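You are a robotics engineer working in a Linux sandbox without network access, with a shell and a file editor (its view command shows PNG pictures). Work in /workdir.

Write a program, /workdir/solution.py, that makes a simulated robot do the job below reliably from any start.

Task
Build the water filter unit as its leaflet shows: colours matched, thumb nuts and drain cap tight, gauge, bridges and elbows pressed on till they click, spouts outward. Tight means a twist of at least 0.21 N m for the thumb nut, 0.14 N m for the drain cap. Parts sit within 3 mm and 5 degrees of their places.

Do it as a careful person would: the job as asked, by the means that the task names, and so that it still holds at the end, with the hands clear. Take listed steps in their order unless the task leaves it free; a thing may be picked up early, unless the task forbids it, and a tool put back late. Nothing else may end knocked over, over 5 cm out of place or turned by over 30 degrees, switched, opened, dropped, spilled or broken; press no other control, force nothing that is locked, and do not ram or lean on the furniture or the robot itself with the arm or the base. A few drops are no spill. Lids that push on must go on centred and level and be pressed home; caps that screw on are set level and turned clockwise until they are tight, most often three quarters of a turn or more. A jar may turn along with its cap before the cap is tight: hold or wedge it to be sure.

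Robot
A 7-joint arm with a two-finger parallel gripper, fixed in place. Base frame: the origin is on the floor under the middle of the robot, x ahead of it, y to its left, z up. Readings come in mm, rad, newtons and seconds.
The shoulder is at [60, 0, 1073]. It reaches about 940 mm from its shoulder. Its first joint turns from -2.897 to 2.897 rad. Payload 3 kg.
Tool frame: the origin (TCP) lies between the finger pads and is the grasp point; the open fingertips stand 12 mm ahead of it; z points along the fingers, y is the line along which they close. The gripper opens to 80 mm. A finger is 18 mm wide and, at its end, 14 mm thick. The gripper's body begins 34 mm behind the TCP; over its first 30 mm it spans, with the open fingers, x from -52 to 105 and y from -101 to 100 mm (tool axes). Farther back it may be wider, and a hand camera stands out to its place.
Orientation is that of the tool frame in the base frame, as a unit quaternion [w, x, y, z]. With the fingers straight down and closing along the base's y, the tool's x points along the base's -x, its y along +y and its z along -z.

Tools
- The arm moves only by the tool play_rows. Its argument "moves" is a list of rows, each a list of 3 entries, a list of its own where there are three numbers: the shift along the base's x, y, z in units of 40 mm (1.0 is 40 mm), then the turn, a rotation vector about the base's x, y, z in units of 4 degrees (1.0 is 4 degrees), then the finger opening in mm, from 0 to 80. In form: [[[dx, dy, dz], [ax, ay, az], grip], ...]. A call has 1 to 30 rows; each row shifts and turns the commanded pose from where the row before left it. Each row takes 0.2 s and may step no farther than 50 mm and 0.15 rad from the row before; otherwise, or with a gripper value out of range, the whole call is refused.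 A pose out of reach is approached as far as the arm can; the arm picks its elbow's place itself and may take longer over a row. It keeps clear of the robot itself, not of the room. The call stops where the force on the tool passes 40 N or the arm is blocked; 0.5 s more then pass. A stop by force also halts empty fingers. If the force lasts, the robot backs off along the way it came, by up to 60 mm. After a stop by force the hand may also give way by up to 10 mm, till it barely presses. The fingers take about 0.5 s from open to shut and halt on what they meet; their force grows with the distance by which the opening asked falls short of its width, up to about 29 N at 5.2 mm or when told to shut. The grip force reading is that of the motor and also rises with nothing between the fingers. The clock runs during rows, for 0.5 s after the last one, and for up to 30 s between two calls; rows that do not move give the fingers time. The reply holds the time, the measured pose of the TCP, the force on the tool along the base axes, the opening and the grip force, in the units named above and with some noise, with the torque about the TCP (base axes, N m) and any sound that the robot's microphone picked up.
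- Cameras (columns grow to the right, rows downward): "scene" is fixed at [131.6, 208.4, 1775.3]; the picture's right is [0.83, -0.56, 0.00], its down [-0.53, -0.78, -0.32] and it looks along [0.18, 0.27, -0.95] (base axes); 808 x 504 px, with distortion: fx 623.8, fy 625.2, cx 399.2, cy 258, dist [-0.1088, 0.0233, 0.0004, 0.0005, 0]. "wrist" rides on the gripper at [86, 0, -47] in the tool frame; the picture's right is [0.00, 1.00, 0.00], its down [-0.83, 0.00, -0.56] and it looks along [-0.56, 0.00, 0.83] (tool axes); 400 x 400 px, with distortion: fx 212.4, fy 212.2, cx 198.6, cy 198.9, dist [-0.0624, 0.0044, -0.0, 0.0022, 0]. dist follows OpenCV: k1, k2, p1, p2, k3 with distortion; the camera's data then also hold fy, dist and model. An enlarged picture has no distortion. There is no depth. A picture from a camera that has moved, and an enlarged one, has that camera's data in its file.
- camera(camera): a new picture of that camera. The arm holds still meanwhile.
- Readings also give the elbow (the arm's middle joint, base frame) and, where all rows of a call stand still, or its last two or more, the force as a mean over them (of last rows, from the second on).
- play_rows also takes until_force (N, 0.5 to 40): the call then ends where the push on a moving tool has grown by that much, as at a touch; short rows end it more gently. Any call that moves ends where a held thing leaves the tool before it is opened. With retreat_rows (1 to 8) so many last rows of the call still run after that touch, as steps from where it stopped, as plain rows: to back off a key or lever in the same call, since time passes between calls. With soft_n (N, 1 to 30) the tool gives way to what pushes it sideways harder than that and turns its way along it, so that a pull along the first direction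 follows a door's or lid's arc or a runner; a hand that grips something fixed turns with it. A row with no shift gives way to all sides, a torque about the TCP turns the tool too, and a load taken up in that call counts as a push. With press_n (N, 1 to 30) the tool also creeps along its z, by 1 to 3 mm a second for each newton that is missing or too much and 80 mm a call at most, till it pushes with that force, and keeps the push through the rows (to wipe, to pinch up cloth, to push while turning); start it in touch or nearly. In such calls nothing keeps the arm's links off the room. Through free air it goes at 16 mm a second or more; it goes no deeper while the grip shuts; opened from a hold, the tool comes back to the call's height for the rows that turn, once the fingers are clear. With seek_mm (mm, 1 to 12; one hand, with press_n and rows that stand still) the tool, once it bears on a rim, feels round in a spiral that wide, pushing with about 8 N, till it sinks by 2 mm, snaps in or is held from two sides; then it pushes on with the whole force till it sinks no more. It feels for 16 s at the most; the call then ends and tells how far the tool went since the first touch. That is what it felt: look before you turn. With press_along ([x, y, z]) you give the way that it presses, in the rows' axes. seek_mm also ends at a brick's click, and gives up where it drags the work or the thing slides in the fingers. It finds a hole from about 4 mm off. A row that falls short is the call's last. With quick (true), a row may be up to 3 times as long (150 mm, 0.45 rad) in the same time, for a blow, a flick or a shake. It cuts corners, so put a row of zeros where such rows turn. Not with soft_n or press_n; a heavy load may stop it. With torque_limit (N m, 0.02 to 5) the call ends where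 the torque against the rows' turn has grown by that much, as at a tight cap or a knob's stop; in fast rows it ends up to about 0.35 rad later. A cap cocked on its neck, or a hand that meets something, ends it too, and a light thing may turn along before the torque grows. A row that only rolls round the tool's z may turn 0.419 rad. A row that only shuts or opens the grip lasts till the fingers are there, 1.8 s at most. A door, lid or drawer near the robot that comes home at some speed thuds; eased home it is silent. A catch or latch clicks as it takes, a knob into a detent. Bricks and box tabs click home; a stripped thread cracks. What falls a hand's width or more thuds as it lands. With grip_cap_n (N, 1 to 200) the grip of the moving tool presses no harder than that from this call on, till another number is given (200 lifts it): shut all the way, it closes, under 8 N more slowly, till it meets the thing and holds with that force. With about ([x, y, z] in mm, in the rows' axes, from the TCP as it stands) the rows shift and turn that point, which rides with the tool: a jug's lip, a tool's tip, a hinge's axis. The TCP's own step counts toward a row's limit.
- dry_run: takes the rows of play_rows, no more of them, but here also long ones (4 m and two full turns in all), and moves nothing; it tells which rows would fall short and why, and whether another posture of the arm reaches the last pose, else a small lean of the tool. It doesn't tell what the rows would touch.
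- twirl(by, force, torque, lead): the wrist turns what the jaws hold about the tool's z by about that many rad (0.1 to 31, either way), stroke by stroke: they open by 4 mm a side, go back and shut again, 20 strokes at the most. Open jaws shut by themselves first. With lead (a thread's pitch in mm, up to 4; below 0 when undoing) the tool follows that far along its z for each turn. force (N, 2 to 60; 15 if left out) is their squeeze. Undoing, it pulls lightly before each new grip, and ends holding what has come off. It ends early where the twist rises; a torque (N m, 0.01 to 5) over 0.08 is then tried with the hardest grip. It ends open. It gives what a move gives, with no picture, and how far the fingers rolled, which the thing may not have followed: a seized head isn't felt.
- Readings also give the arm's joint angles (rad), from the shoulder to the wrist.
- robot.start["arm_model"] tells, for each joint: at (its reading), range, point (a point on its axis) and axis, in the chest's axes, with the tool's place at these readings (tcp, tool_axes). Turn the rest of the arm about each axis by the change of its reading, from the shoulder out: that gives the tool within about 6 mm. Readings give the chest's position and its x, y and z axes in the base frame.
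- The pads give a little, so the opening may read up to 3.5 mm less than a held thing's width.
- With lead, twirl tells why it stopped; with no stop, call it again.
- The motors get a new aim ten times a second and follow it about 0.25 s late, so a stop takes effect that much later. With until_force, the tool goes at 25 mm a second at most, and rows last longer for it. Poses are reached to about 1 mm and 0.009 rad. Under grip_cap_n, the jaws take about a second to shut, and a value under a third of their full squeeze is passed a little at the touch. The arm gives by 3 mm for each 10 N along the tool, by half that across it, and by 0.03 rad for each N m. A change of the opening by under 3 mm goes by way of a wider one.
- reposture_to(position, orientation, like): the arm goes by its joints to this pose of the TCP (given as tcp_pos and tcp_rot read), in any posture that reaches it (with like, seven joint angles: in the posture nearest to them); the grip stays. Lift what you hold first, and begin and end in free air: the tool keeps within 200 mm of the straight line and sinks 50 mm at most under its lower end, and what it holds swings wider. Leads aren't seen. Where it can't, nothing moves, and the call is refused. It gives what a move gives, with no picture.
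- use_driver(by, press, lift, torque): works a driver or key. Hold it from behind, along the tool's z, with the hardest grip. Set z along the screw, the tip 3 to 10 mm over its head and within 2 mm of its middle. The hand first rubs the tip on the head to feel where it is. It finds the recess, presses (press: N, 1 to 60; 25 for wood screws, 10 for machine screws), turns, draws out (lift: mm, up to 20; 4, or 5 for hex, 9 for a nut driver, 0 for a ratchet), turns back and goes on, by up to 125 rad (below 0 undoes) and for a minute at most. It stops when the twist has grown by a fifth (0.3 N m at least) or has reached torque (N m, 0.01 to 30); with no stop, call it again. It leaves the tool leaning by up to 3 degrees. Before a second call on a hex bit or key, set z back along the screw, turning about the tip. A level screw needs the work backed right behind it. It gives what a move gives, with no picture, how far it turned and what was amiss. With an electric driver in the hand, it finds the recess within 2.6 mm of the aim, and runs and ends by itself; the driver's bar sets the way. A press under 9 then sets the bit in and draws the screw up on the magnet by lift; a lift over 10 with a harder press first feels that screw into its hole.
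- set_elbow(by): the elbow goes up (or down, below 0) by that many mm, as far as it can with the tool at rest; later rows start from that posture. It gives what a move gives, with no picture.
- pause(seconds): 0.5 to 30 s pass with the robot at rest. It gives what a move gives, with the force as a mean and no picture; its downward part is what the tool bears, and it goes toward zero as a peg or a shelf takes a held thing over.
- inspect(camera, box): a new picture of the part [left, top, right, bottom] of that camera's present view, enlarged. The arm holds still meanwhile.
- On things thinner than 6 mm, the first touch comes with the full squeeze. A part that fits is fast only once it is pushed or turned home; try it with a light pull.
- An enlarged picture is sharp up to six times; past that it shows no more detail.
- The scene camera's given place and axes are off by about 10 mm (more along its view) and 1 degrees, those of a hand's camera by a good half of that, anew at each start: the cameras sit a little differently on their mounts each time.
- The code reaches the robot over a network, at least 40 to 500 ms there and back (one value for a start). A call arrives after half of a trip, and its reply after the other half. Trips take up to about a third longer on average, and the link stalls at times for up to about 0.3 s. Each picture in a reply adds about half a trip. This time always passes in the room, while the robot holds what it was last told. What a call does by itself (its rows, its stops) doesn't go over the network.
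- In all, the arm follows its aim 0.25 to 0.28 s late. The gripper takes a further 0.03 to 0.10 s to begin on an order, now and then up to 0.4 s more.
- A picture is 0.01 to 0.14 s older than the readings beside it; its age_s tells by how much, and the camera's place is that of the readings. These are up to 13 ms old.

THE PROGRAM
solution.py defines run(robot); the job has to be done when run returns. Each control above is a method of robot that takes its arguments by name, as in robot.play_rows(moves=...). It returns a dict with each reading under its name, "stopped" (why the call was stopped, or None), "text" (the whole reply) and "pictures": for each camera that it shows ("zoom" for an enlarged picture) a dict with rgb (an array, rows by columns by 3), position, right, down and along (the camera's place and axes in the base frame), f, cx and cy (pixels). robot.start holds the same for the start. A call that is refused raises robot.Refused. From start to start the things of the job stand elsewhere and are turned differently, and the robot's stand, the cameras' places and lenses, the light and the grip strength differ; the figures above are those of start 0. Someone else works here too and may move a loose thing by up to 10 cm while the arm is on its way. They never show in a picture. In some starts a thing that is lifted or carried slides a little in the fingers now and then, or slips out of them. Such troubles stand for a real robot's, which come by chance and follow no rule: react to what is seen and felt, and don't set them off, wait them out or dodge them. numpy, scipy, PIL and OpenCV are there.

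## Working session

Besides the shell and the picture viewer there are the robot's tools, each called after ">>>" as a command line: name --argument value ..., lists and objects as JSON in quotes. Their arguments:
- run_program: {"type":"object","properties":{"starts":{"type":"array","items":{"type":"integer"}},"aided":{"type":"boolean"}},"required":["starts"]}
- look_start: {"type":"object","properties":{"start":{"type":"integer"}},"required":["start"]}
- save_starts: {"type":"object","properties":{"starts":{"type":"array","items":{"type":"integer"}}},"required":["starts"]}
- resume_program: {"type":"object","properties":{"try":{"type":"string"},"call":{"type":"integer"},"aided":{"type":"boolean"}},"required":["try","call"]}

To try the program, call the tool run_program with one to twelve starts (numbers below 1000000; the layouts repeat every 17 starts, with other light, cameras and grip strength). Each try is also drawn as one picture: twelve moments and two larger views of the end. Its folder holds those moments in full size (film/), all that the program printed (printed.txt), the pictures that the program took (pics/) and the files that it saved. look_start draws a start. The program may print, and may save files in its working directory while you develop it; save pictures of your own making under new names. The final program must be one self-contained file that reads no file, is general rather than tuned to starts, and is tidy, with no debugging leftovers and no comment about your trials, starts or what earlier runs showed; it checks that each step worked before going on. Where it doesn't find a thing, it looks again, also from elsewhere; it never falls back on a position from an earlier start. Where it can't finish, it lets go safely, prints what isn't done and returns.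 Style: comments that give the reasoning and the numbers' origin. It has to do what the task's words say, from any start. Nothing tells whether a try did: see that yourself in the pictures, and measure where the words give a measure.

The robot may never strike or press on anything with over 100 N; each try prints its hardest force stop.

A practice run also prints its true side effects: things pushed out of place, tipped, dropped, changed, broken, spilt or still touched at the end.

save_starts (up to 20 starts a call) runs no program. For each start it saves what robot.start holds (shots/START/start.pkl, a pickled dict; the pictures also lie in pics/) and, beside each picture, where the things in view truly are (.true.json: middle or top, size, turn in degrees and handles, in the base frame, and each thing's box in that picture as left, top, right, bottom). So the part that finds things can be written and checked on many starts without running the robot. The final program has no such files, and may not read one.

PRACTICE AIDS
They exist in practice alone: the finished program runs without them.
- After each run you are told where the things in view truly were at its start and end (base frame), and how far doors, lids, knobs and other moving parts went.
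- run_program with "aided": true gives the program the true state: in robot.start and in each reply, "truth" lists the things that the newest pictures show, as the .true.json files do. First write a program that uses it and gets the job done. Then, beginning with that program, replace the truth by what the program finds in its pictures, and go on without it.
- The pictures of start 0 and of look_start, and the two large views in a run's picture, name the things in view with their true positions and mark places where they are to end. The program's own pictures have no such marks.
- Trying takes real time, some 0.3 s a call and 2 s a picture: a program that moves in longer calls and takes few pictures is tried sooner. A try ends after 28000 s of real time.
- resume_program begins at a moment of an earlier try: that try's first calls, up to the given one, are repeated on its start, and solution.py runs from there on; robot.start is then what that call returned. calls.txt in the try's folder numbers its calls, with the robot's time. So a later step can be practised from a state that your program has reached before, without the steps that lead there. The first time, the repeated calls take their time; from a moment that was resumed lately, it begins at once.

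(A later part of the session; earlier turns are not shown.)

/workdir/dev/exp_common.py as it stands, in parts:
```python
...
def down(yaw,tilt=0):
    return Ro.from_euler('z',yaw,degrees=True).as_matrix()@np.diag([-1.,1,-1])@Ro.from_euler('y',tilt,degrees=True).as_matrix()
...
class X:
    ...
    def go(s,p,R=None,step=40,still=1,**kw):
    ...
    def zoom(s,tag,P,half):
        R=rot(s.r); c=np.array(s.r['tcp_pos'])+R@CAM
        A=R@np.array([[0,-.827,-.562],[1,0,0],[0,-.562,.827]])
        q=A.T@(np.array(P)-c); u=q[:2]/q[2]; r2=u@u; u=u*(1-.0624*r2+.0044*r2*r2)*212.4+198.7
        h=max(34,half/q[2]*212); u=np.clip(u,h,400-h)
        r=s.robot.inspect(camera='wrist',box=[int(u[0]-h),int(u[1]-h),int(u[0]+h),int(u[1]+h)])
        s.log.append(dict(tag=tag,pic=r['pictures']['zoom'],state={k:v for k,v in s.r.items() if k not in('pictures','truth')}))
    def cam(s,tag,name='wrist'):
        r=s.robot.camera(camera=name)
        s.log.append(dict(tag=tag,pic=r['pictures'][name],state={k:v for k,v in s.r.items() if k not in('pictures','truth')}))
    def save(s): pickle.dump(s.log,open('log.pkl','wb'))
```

>>> run_program --starts '[0]' --aided true

```text
start 0: the program ran to its end; ended at 46 s after 75 calls; force stops 0; side effects: none; picture: runs/004_start0/film.png
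truly, at the start (base frame, mm): filter base middle [412.0, 435.0, 841.0], turned -48.0 degrees; sediment cartridge middle [754.0, 416.0, 814.0], turned 11.0 degrees; carbon cartridge middle [222.0, 319.0, 814.0], turned 159.0 degrees; membrane cartridge middle [605.0, 299.0, 814.0], turned -23.0 degrees; mineral cartridge middle [146.0, 598.0, 814.0], turned 109.0 degrees; seal ring middle [351.0, 679.0, 744.0], turned -45.0 degrees; seal ring middle [272.0, 599.0, 744.0], turned 171.0 degrees; seal ring middle [392.0, 654.0, 744.0], turned 47.0 degrees; seal ring middle [54.0, 622.0, 744.0], turned -137.0 degrees; filter head middle [302.0, 382.0, 757.0], turned -46.0 degrees; pressure gauge middle [440.0, 163.0, 754.0], turned 30.0 degrees; drain cap middle [429.0, 90.0, 749.0], turned -68.0 degrees; thumb nut middle [565.0, 447.0, 748.0], turned 112.0 degrees; thumb nut middle [513.0, 199.0, 748.0], turned -30.0 degrees; bridge pipe middle [91.0, 452.0, 755.0], turned -54.0 degrees; bridge pipe middle [532.0, 514.0, 755.0], turned 162.0 degrees
truly, at the end (base frame, mm): filter base middle [412.0, 435.0, 841.0], turned -48.0 degrees; sediment cartridge middle [754.0, 416.0, 814.0], turned 11.0 degrees; carbon cartridge middle [222.0, 319.0, 814.0], turned 159.0 degrees; membrane cartridge middle [605.0, 299.0, 814.0], turned -23.0 degrees; mineral cartridge middle [146.0, 598.0, 814.0], turned 109.0 degrees; seal ring middle [351.0, 679.0, 744.0], turned -45.0 degrees; seal ring middle [272.0, 599.0, 744.0], turned 171.0 degrees; seal ring middle [392.0, 654.0, 744.0], turned 47.0 degrees; seal ring middle [54.0, 622.0, 744.0], turned -137.0 degrees; filter head middle [302.0, 382.0, 757.0], turned -46.0 degrees; pressure gauge middle [440.0, 163.0, 754.0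], turned 30.0 degrees; drain cap middle [429.0, 90.0, 749.0], turned -68.0 degrees; thumb nut middle [565.0, 447.0, 748.0], turned 112.0 degrees; thumb nut middle [513.0, 199.0, 748.0], turned -30.0 degrees; bridge pipe middle [91.0, 452.0, 755.0], turned -54.0 degrees; bridge pipe middle [532.0, 514.0, 755.0], turned 162.0 degrees
go [ 374.84  401.54 1020.  ] err [ 0.66  0.06 -0.3 ] [-0.08  0.21  0.09] None
[ 0.16  0.16 -0.3 ]
[ 0.16  0.16 -0.3 ]
[ 0.16  0.16 -0.3 ]
go [ 375.14  401.54 1020.  ] err [-0.14  0.16 -0.3 ] [-0.04  0.11 -0.06] None
go [ 375.44  401.54 1020.  ] err [-0.44  0.16 -0.3 ] [-0.04  0.11 -0.06] None
go [ 375.74  401.54 1020.  ] err [-0.04 -0.54  1.  ] [-0.04  0.11 -0.06] None
go [ 375.44  401.54 1020.  ] err [ 0.16 -0.54  0.9 ] [-0.04  0.11 -0.06] None
go [ 375.14  401.54 1020.  ] err [ 0.46 -0.54  0.9 ] [-0.04  0.11 -0.06] None
go [ 375.14  402.04 1020.  ] err [ 0.16  0.46 -0.4 ] [-0.08  0.21 -0.06] None
go [ 375.14  402.54 1020.  ] err [ 0.26 -0.14 -0.3 ] [-0.04  0.11 -0.06] None
go [ 375.14  401.54 1020.  ] err [-0.04  0.06 -0.1 ] [-0.04  0.11 -0.06] None
go [ 375.14  401.54 1020.5 ] err [-0.04  0.06  0.5 ] [-0.04  0.11 -0.06] None
go [ 375.14  401.54 1020.  ] err [-0.14  0.06  1.  ] [-0.04  0.11 -0.06] None
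[-0.14  0.06  1.  ]
go [ 374.84  401.54 1000.  ] err [ 0.06  0.36 -0.2 ] [-0.04  0.11 -0.06] None
go [ 443.98  369.6  1000.  ] err [ 1.32  2.   -0.3 ] [-0.16 -0.02  0.02] None
go [ 350.3   473.64 1000.  ] err [ 0.4  -0.44  1.4 ] [-0.23  0.04 -0.19] None
go [ 367.41  394.85 1000.  ] err [-0.31  1.25  1.2 ] [-0.3  -0.12  0.1 ] None
go [ 367.41  394.85 1000.  ] err [0.29 0.85 0.  ] [ 0.01 -0.26 -0.67] None
go [ 300.53  334.63 1000.  ] err [66.57 59.77  0.2 ] [  1.25  16.62 -90.07] None
```

```bash
cd /workdir; cat > dev/lt.py <<'EOF'
import sys, cv2, numpy as np, pickle, re
# usage: lt.py log.pkl regex cols size
log=pickle.load(open(sys.argv[1],'rb')); cols,size=int(sys.argv[3]),int(sys.argv[4])
ims=[]
for e in log:
    if re.search(sys.argv[2],e['tag']):
        im=np.ascontiguousarray(e['pic']['rgb'][...,::-1]); k=size/max(im.shape[:2]); im=cv2.resize(im,None,fx=k,fy=k,interpolation=cv2.INTER_AREA if k<1 else cv2.INTER_CUBIC)
        cv2.putText(im,e['tag'],(3,12),0,.45,(0,255,255),1); ims.append(im)
h=max(i.shape[0] for i in ims); w=max(i.shape[1] for i in ims)
rows=-(-len(ims)//cols); W=np.zeros((rows*h,cols*w,3),np.uint8)
for i,im in enumerate(ims): W[i//cols*h:i//cols*h+im.shape[0],i%cols*w:i%cols*w+im.shape[1]]=im
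cv2.imwrite('dev/t.png',W)
EOF
python3 dev/lt.py runs/004_start0/log.pkl 'v[03]_' 4 360; python3 -c "
import pickle
for e in pickle.load(open('runs/004_start0/log.pkl','rb'))[::9]: print(e['state']['joint angles'], e['state']['text'][-260:-100])"
```

```text
[0.852, -0.021, 0.054, 2.29, 0.003, 0.874, 0.169] orce: 0.0
joint angles: [0.852, -0.021, 0.054, 2.29, 0.003, 0.874, 0.169]
elbow: [110.4, 59.5, 1389.1]
joints allow a turn about the tool's z of: [1.745, -3.665
[0.759, 0.047, 0.009, 2.206, -0.002, 0.89, -1.011] rce: 0.2
joint angles: [0.759, 0.047, 0.009, 2.206, -0.002, 0.89, -1.011]
elbow: [130.8, 65.1, 1386.2]
joints allow a turn about the tool's z of: [2.967, -2.618
[0.922, 0.103, 0.099, 2.129, -0.012, 0.915, 1.346] rce: 0.1
joint angles: [0.922, 0.103, 0.099, 2.129, -0.012, 0.915, 1.346]
elbow: [123.7, 94.7, 1378.3]
joints allow a turn about the tool's z of: [0.698, -4.887
[0.791, -0.051, 0.122, 2.321, 0.002, 0.873, -1.396] rce: 0.1
joint angles: [0.791, -0.051, 0.122, 2.321, 0.002, 0.873, -1.396]
elbow: [99.2, 53.7, 1390.7]
joints allow a turn about the tool's z of: [3.316, -2.269
[2.74, -1.721, -1.203, 2.199, -1.478, 1.955, -3.646] orce: 0.0
joint angles: [2.74, -1.721, -1.203, 2.199, -1.478, 1.955, -3.646]
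elbow: [383.6, -52.7, 1056.5]
joints allow a turn about the tool's z of: [5.76, 0.0
[2.737, -1.721, -1.203, 2.203, -1.477, 1.955, -3.644] as the arm can: row 1 (row 1: joint 2, 7 at its end (1 is at the shoulder); short by 6.0 mm and 0.105 rad)
joints allow a turn about the tool's z of: [5.76, 0.0
```

View /workdir/dev/t.png

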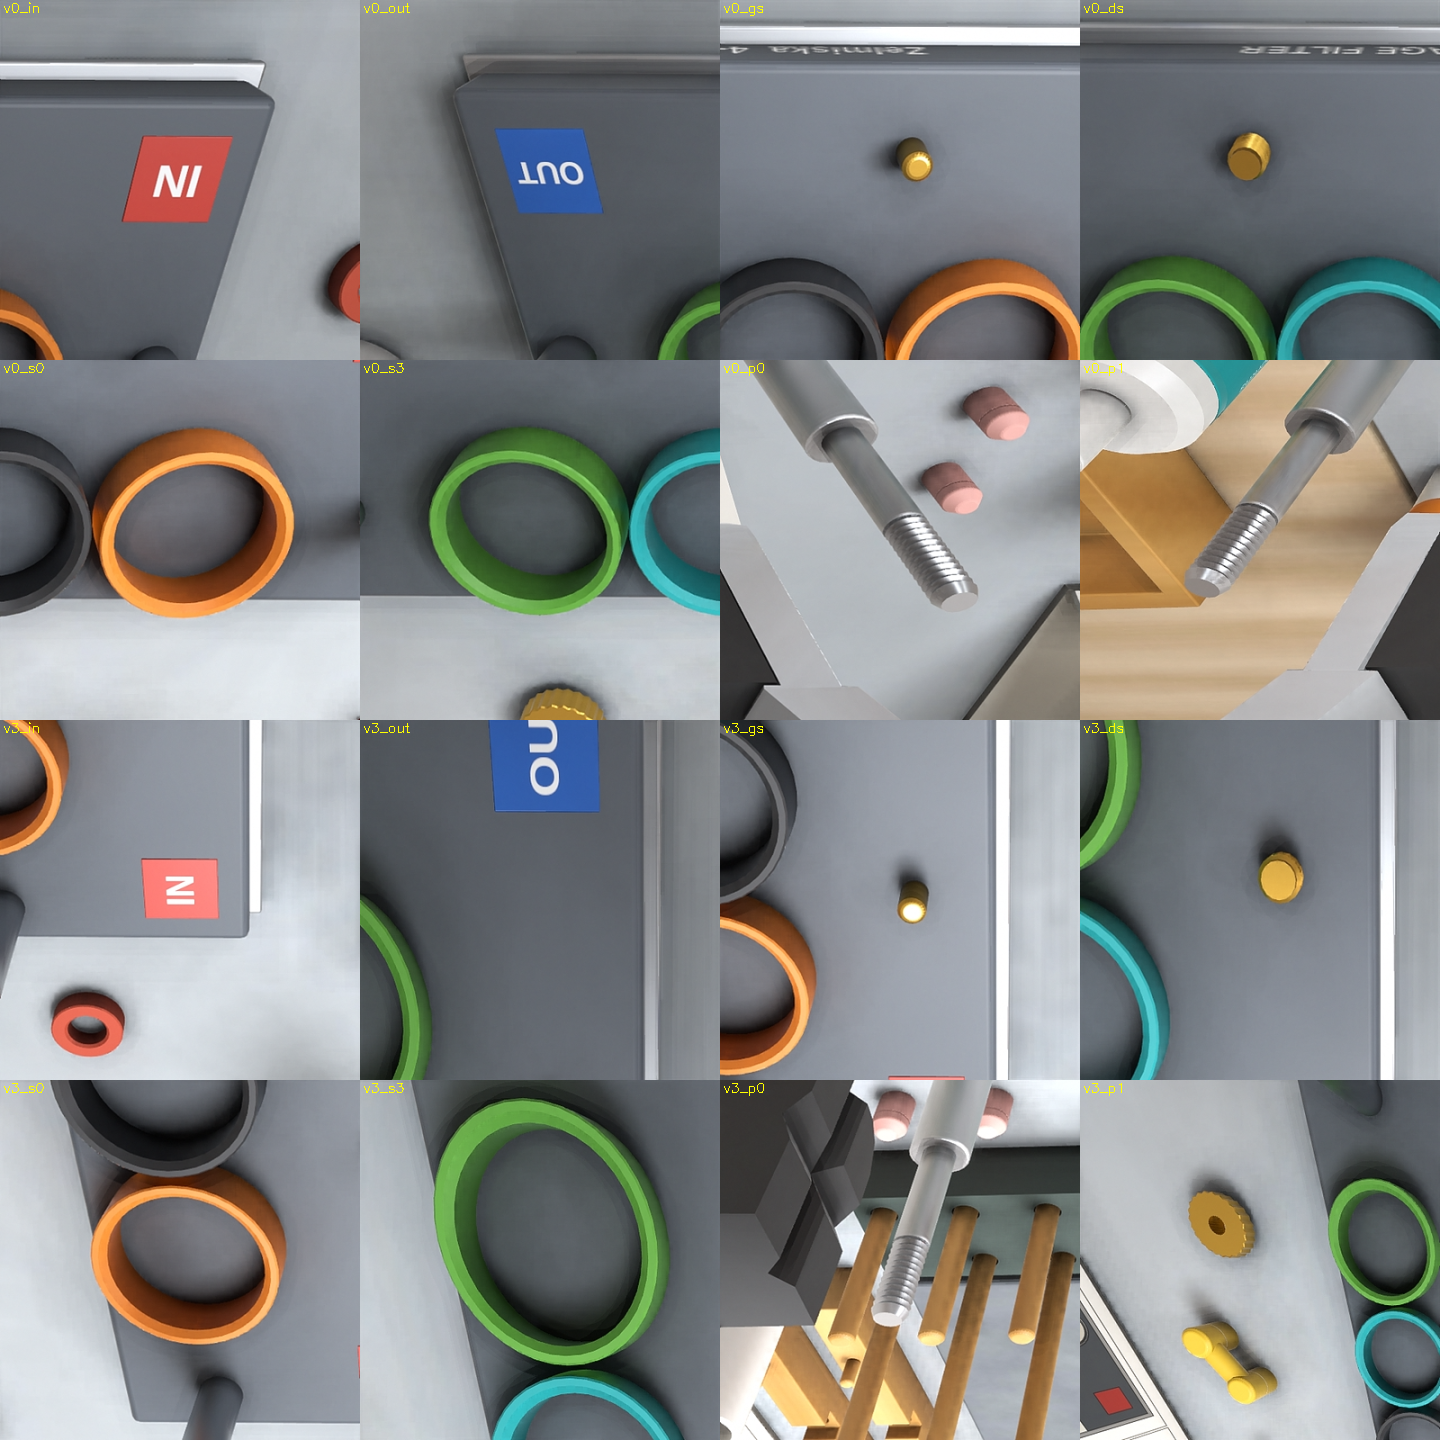

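```bash
cd /workdir; cat dev/exp_common.py - > solution.py <<'EOF'
def run(robot):
    x=X(robot)
    T=robot.start['truth']
    t={q['name']:q for q in T}
    b=np.array(t['filter base']['centre']); a=np.radians(t['filter base']['yaw'])
    B=lambda u,v,z: np.array([b[0]+u*np.cos(a)-v*np.sin(a),b[1]+u*np.sin(a)+v*np.cos(a),z])
    x.go(B(0,-50,1020),down(42))
    for k,(u,v,z,yaw,tilt) in enumerate([(0,-50,1000,42,0),(70,-20,1000,102,0),(-70,-20,1000,-18,0),(0,-60,1000,132,0),(0,-60,1000,42,0),(0,-60,1000,-48,0),(0,-100,1000,42,-15),(0,-100,1050,42,15),(0,-100,1000,130,15),(0,-100,1000,190,10)]):
        x.go(B(u,v,z),down(yaw,tilt),still=3)
        for nm,P,h in (('in',B(-135,-35,765),35),('out',B(135,-35,765),35)):
            x.zoom(f'v{k}_{nm}',P,h)
    x.go(B(0,-100,1000),down(42))
    parts=[('gauge',[440,163,754],25),('cap',[429,90,749],20),('nut',[513,199,748],20),('eblue',[372,163,755],22),('ered',[322,218,755],22)]
    for k,(p,yaw,tilt) in enumerate([([420,190,860],42,0),([400,130,860],-20,0),([370,130,840],-20,-20),([380,170,870],-60,-15)]):
        x.go([p[0],p[1],1000],down(yaw,0))
        x.go([p[0],p[1],p[2]+90],down(yaw,tilt),still=3); x.cam(f'w{k}')
        for nm,P,h in parts: x.zoom(f'w{k}_{nm}',P,h)
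    x.go([380,170,1000],down(0))
    parts=[('ring',[54,622,744],20),('bridge',[91,452,755],30),('ctop',[146,598,875],30),('cbot',[146,598,760],30)]
    for k,(p,yaw,tilt) in enumerate([([90,540,950],90,0),([120,540,950],30,0),([60,500,950],90,-20)]):
        x.go([p[0],p[1],1000],down(yaw,0))
        x.go(p,down(yaw,tilt),still=3); x.cam(f'x{k}')
        for nm,P,h in parts: x.zoom(f'x{k}_{nm}',P,h)
    hd=np.array([302,382,0]); ha=np.radians(-46)
    H=lambda u,v,z: hd+[u*np.cos(ha)-v*np.sin(ha),u*np.sin(ha)+v*np.cos(ha),z]
    for k,(u,v,yaw,tilt) in enumerate([(0,60,44,0),(0,-30,44,-20),(0,0,134,0)]):
        x.go(H(u,v,1000),down(yaw,tilt),still=3)
        for i,uu in enumerate((-125,-60,0,60,125)): x.zoom(f'h{k}_{i}',H(uu,0,765),40)
    x.go([400,350,1150],down(42))
    for k,(tilt,roll) in enumerate([(-85,0),(-85,90),(-85,-90)]):
        R=down(42,tilt)@Ro.from_euler('z',roll,degrees=True).as_matrix()
        if k==2: x.go([520,460,1250],down(42,tilt))
        x.go([520,460,1250],R,still=3); x.cam(f'hand{k}','scene')
        print(x.r['joint angles'])
    x.save()
EOF
```

```text
(no output)
```

>>> run_program --starts '[0]' --aided true

```text
start 0: the program ran to its end; ended at 116 s after 112 calls; force stops 0; side effects: none; picture: runs/005_start0/film.png
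truly, at the start (base frame, mm): filter base middle [412.0, 435.0, 841.0], turned -48.0 degrees; sediment cartridge middle [754.0, 416.0, 814.0], turned 11.0 degrees; carbon cartridge middle [222.0, 319.0, 814.0], turned 159.0 degrees; membrane cartridge middle [605.0, 299.0, 814.0], turned -23.0 degrees; mineral cartridge middle [146.0, 598.0, 814.0], turned 109.0 degrees; seal ring middle [351.0, 679.0, 744.0], turned -45.0 degrees; seal ring middle [272.0, 599.0, 744.0], turned 171.0 degrees; seal ring middle [392.0, 654.0, 744.0], turned 47.0 degrees; seal ring middle [54.0, 622.0, 744.0], turned -137.0 degrees; filter head middle [302.0, 382.0, 757.0], turned -46.0 degrees; pressure gauge middle [440.0, 163.0, 754.0], turned 30.0 degrees; drain cap middle [429.0, 90.0, 749.0], turned -68.0 degrees; thumb nut middle [565.0, 447.0, 748.0], turned 112.0 degrees; thumb nut middle [513.0, 199.0, 748.0], turned -30.0 degrees; bridge pipe middle [91.0, 452.0, 755.0], turned -54.0 degrees; bridge pipe middle [532.0, 514.0, 755.0], turned 162.0 degrees
truly, at the end (base frame, mm): filter base middle [412.0, 435.0, 841.0], turned -48.0 degrees; sediment cartridge middle [754.0, 416.0, 814.0], turned 11.0 degrees; carbon cartridge middle [222.0, 319.0, 814.0], turned 159.0 degrees; membrane cartridge middle [605.0, 299.0, 814.0], turned -23.0 degrees; seal ring middle [54.0, 622.0, 744.0], turned -137.0 degrees; filter head middle [302.0, 382.0, 757.0], turned -46.0 degrees; pressure gauge middle [440.0, 163.0, 754.0], turned 30.0 degrees; drain cap middle [429.0, 90.0, 749.0], turned -68.0 degrees; thumb nut middle [513.0, 199.0, 748.0], turned -30.0 degrees; inlet elbow middle [324.0, 228.0, 755.0], turned -55.0 degrees; outlet elbow middle [366.0, 172.0, 755.0],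 turned 116.0 degrees
.  ] err [-1.44  0.96 -1.  ] [-0.11 -0.04 -0.06] None
go [ 443.98  369.6  1000.  ] err [-0.78  1.4   0.8 ] [0.06 0.25 0.02] None
go [ 350.3   473.64 1000.  ] err [2.   1.06 0.8 ] [-0.13 -0.1   0.28] None
go [ 367.41  394.85 1000.  ] err [0.29 0.55 0.6 ] [0.26 0.01 0.1 ] None
go [ 367.41  394.85 1000.  ] err [1.69 0.65 0.4 ] [-0.07 -0.15  0.05] None
go [ 367.41  394.85 1000.  ] err [1.29 0.35 0.9 ] [-0.05 -0.1  -0.16] None
go [ 337.69  368.09 1000.  ] err [1.41 0.11 0.4 ] [0.12 0.02 0.22] None
go [ 337.69  368.09 1050.  ] err [ 1.11  0.91 -1.4 ] [-0.06  0.12  0.1 ] None
go [ 337.69  368.09 1000.  ] err [1.61 1.41 0.5 ] [ 0.14 -0.02  0.04] None
go [ 337.69  368.09 1000.  ] err [ 1.31 -0.19  0.9 ] [0.03 0.09 0.14] None
go [ 337.69  368.09 1000.  ] err [1.31 1.21 1.6 ] [ 0.21  0.08 -0.16] None
go [ 420.  190. 1000.] err [2.1 2.9 2.5] [ 0.21  0.08 -0.06] None
go [420. 190. 950.] err [0.6 1.3 2.5] [ 0.21  0.08 -0.06] None
go [ 400.  130. 1000.] err [1.4 0.8 1.5] [-0.17 -0.32  0.08] None
go [400. 130. 950.] err [2.7 0.2 1.3] [-0.17 -0.32  0.08] None
go [ 370.  130. 1000.] err [-0.6 -0.3  1.9] [-0.17 -0.32  0.08] None
go [370. 130. 930.] err [-0.1 -0.5  1.4] [-0.09  0.02 -0.01] None
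go [ 380.  170. 1000.] err [ 2.  -0.2  2.3] [-0.17 -0.3  -0.16] None
go [380. 170. 960.] err [ 2.2 -0.9  0.8] [ 0.12 -0.06  0.11] None
go [ 380.  170. 1000.] err [ 1.  -0.3  0.2] [ 0.    0.   -0.23] None
go [  90.  540. 1000.] err [2.6 2.1 2.6] [-0.16  0.    0.16] None
go [ 90. 540. 950.] err [3.8 3.4 3.8] [0.   0.16 0.  ] None
go [ 120.  540. 1000.] err [1.3 1.1 0.9] [ 0.25 -0.05 -0.45] None
go [120. 540. 950.] err [ 1.2  2.2 -0.1] [ 0.25 -0.05 -0.34] None
go [  60.  500. 1000.] err [2.1 0.  1.2] [ 0.32 -0.   -0.32] None
go [ 60. 500. 950.] err [ 1.1 -0.1  2.8] [ 0.12 -0.27  0.12] None
go [ 345.16  423.68 1000.  ] err [0.44 0.02 2.9 ] [ 0.3  -0.13  0.05] None
go [ 280.42  361.16 1000.  ] err [-0.02  1.04  4.5 ] [ 0.29 -0.13  0.03] None
go [ 302.  382. 1000.] err [-0.1 -0.1  0.6] [-0.21  0.09 -0.16] None
go [ 400.  350. 1150.] err [-1.6  1.7  0.5] [ 0.34 -0.24  0.09] None
go [ 520.  460. 1250.] err [ 0.2  0.7 -0.5] [ 0.12 -0.26  0.31] None
[-0.785, -0.853, 1.36, 2.053, 2.569, 0.454, -1.784]
go [ 520.  460. 1250.] err [0.1 1.7 1.4] [ 0.31  0.03 -0.03] None
[-0.719, -0.579, 1.382, 1.993, 2.693, 0.314, -0.574]
go [ 520.  460. 1250.] err [-0.4  0.3  1.4] [ 0.37 -0.26  0.05] None
go [ 520.  460. 1250.] err [0.  0.7 0.8] [0.13 0.02 0.05] None
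[-0.93, -1.422, 1.255, 2.14, 2.52, 0.759, -2.78]
```

```bash
cd /workdir; python3 dev/lt.py runs/005_start0/log.pkl 'w[0-3]_' 5 300
```

```text
(no output)
```

View /workdir/dev/t.png

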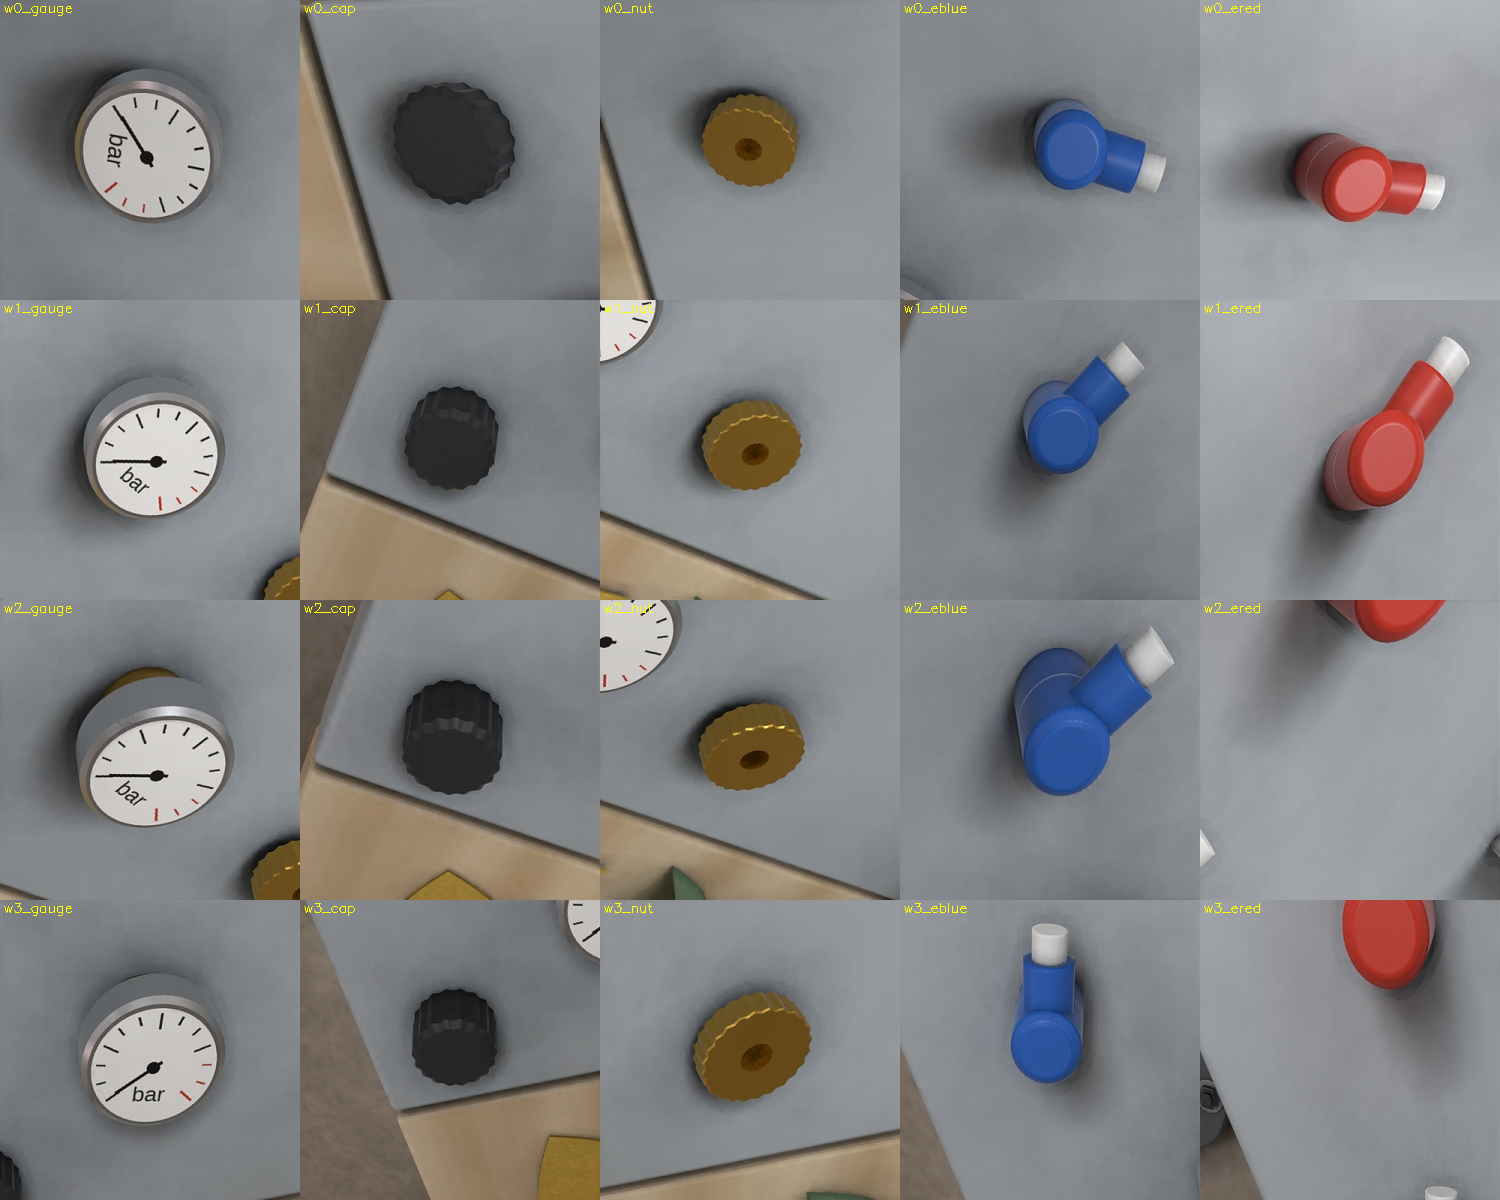

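```bash
cd /workdir; python3 dev/lt.py runs/005_start0/log.pkl '(x[0-2]_|h1_[0-3])' 4 330; cp dev/t.png dev/t1.png;  python3 dev/lt.py runs/005_start0/log.pkl 'hand' 2 808
```

```text
(no output)
```

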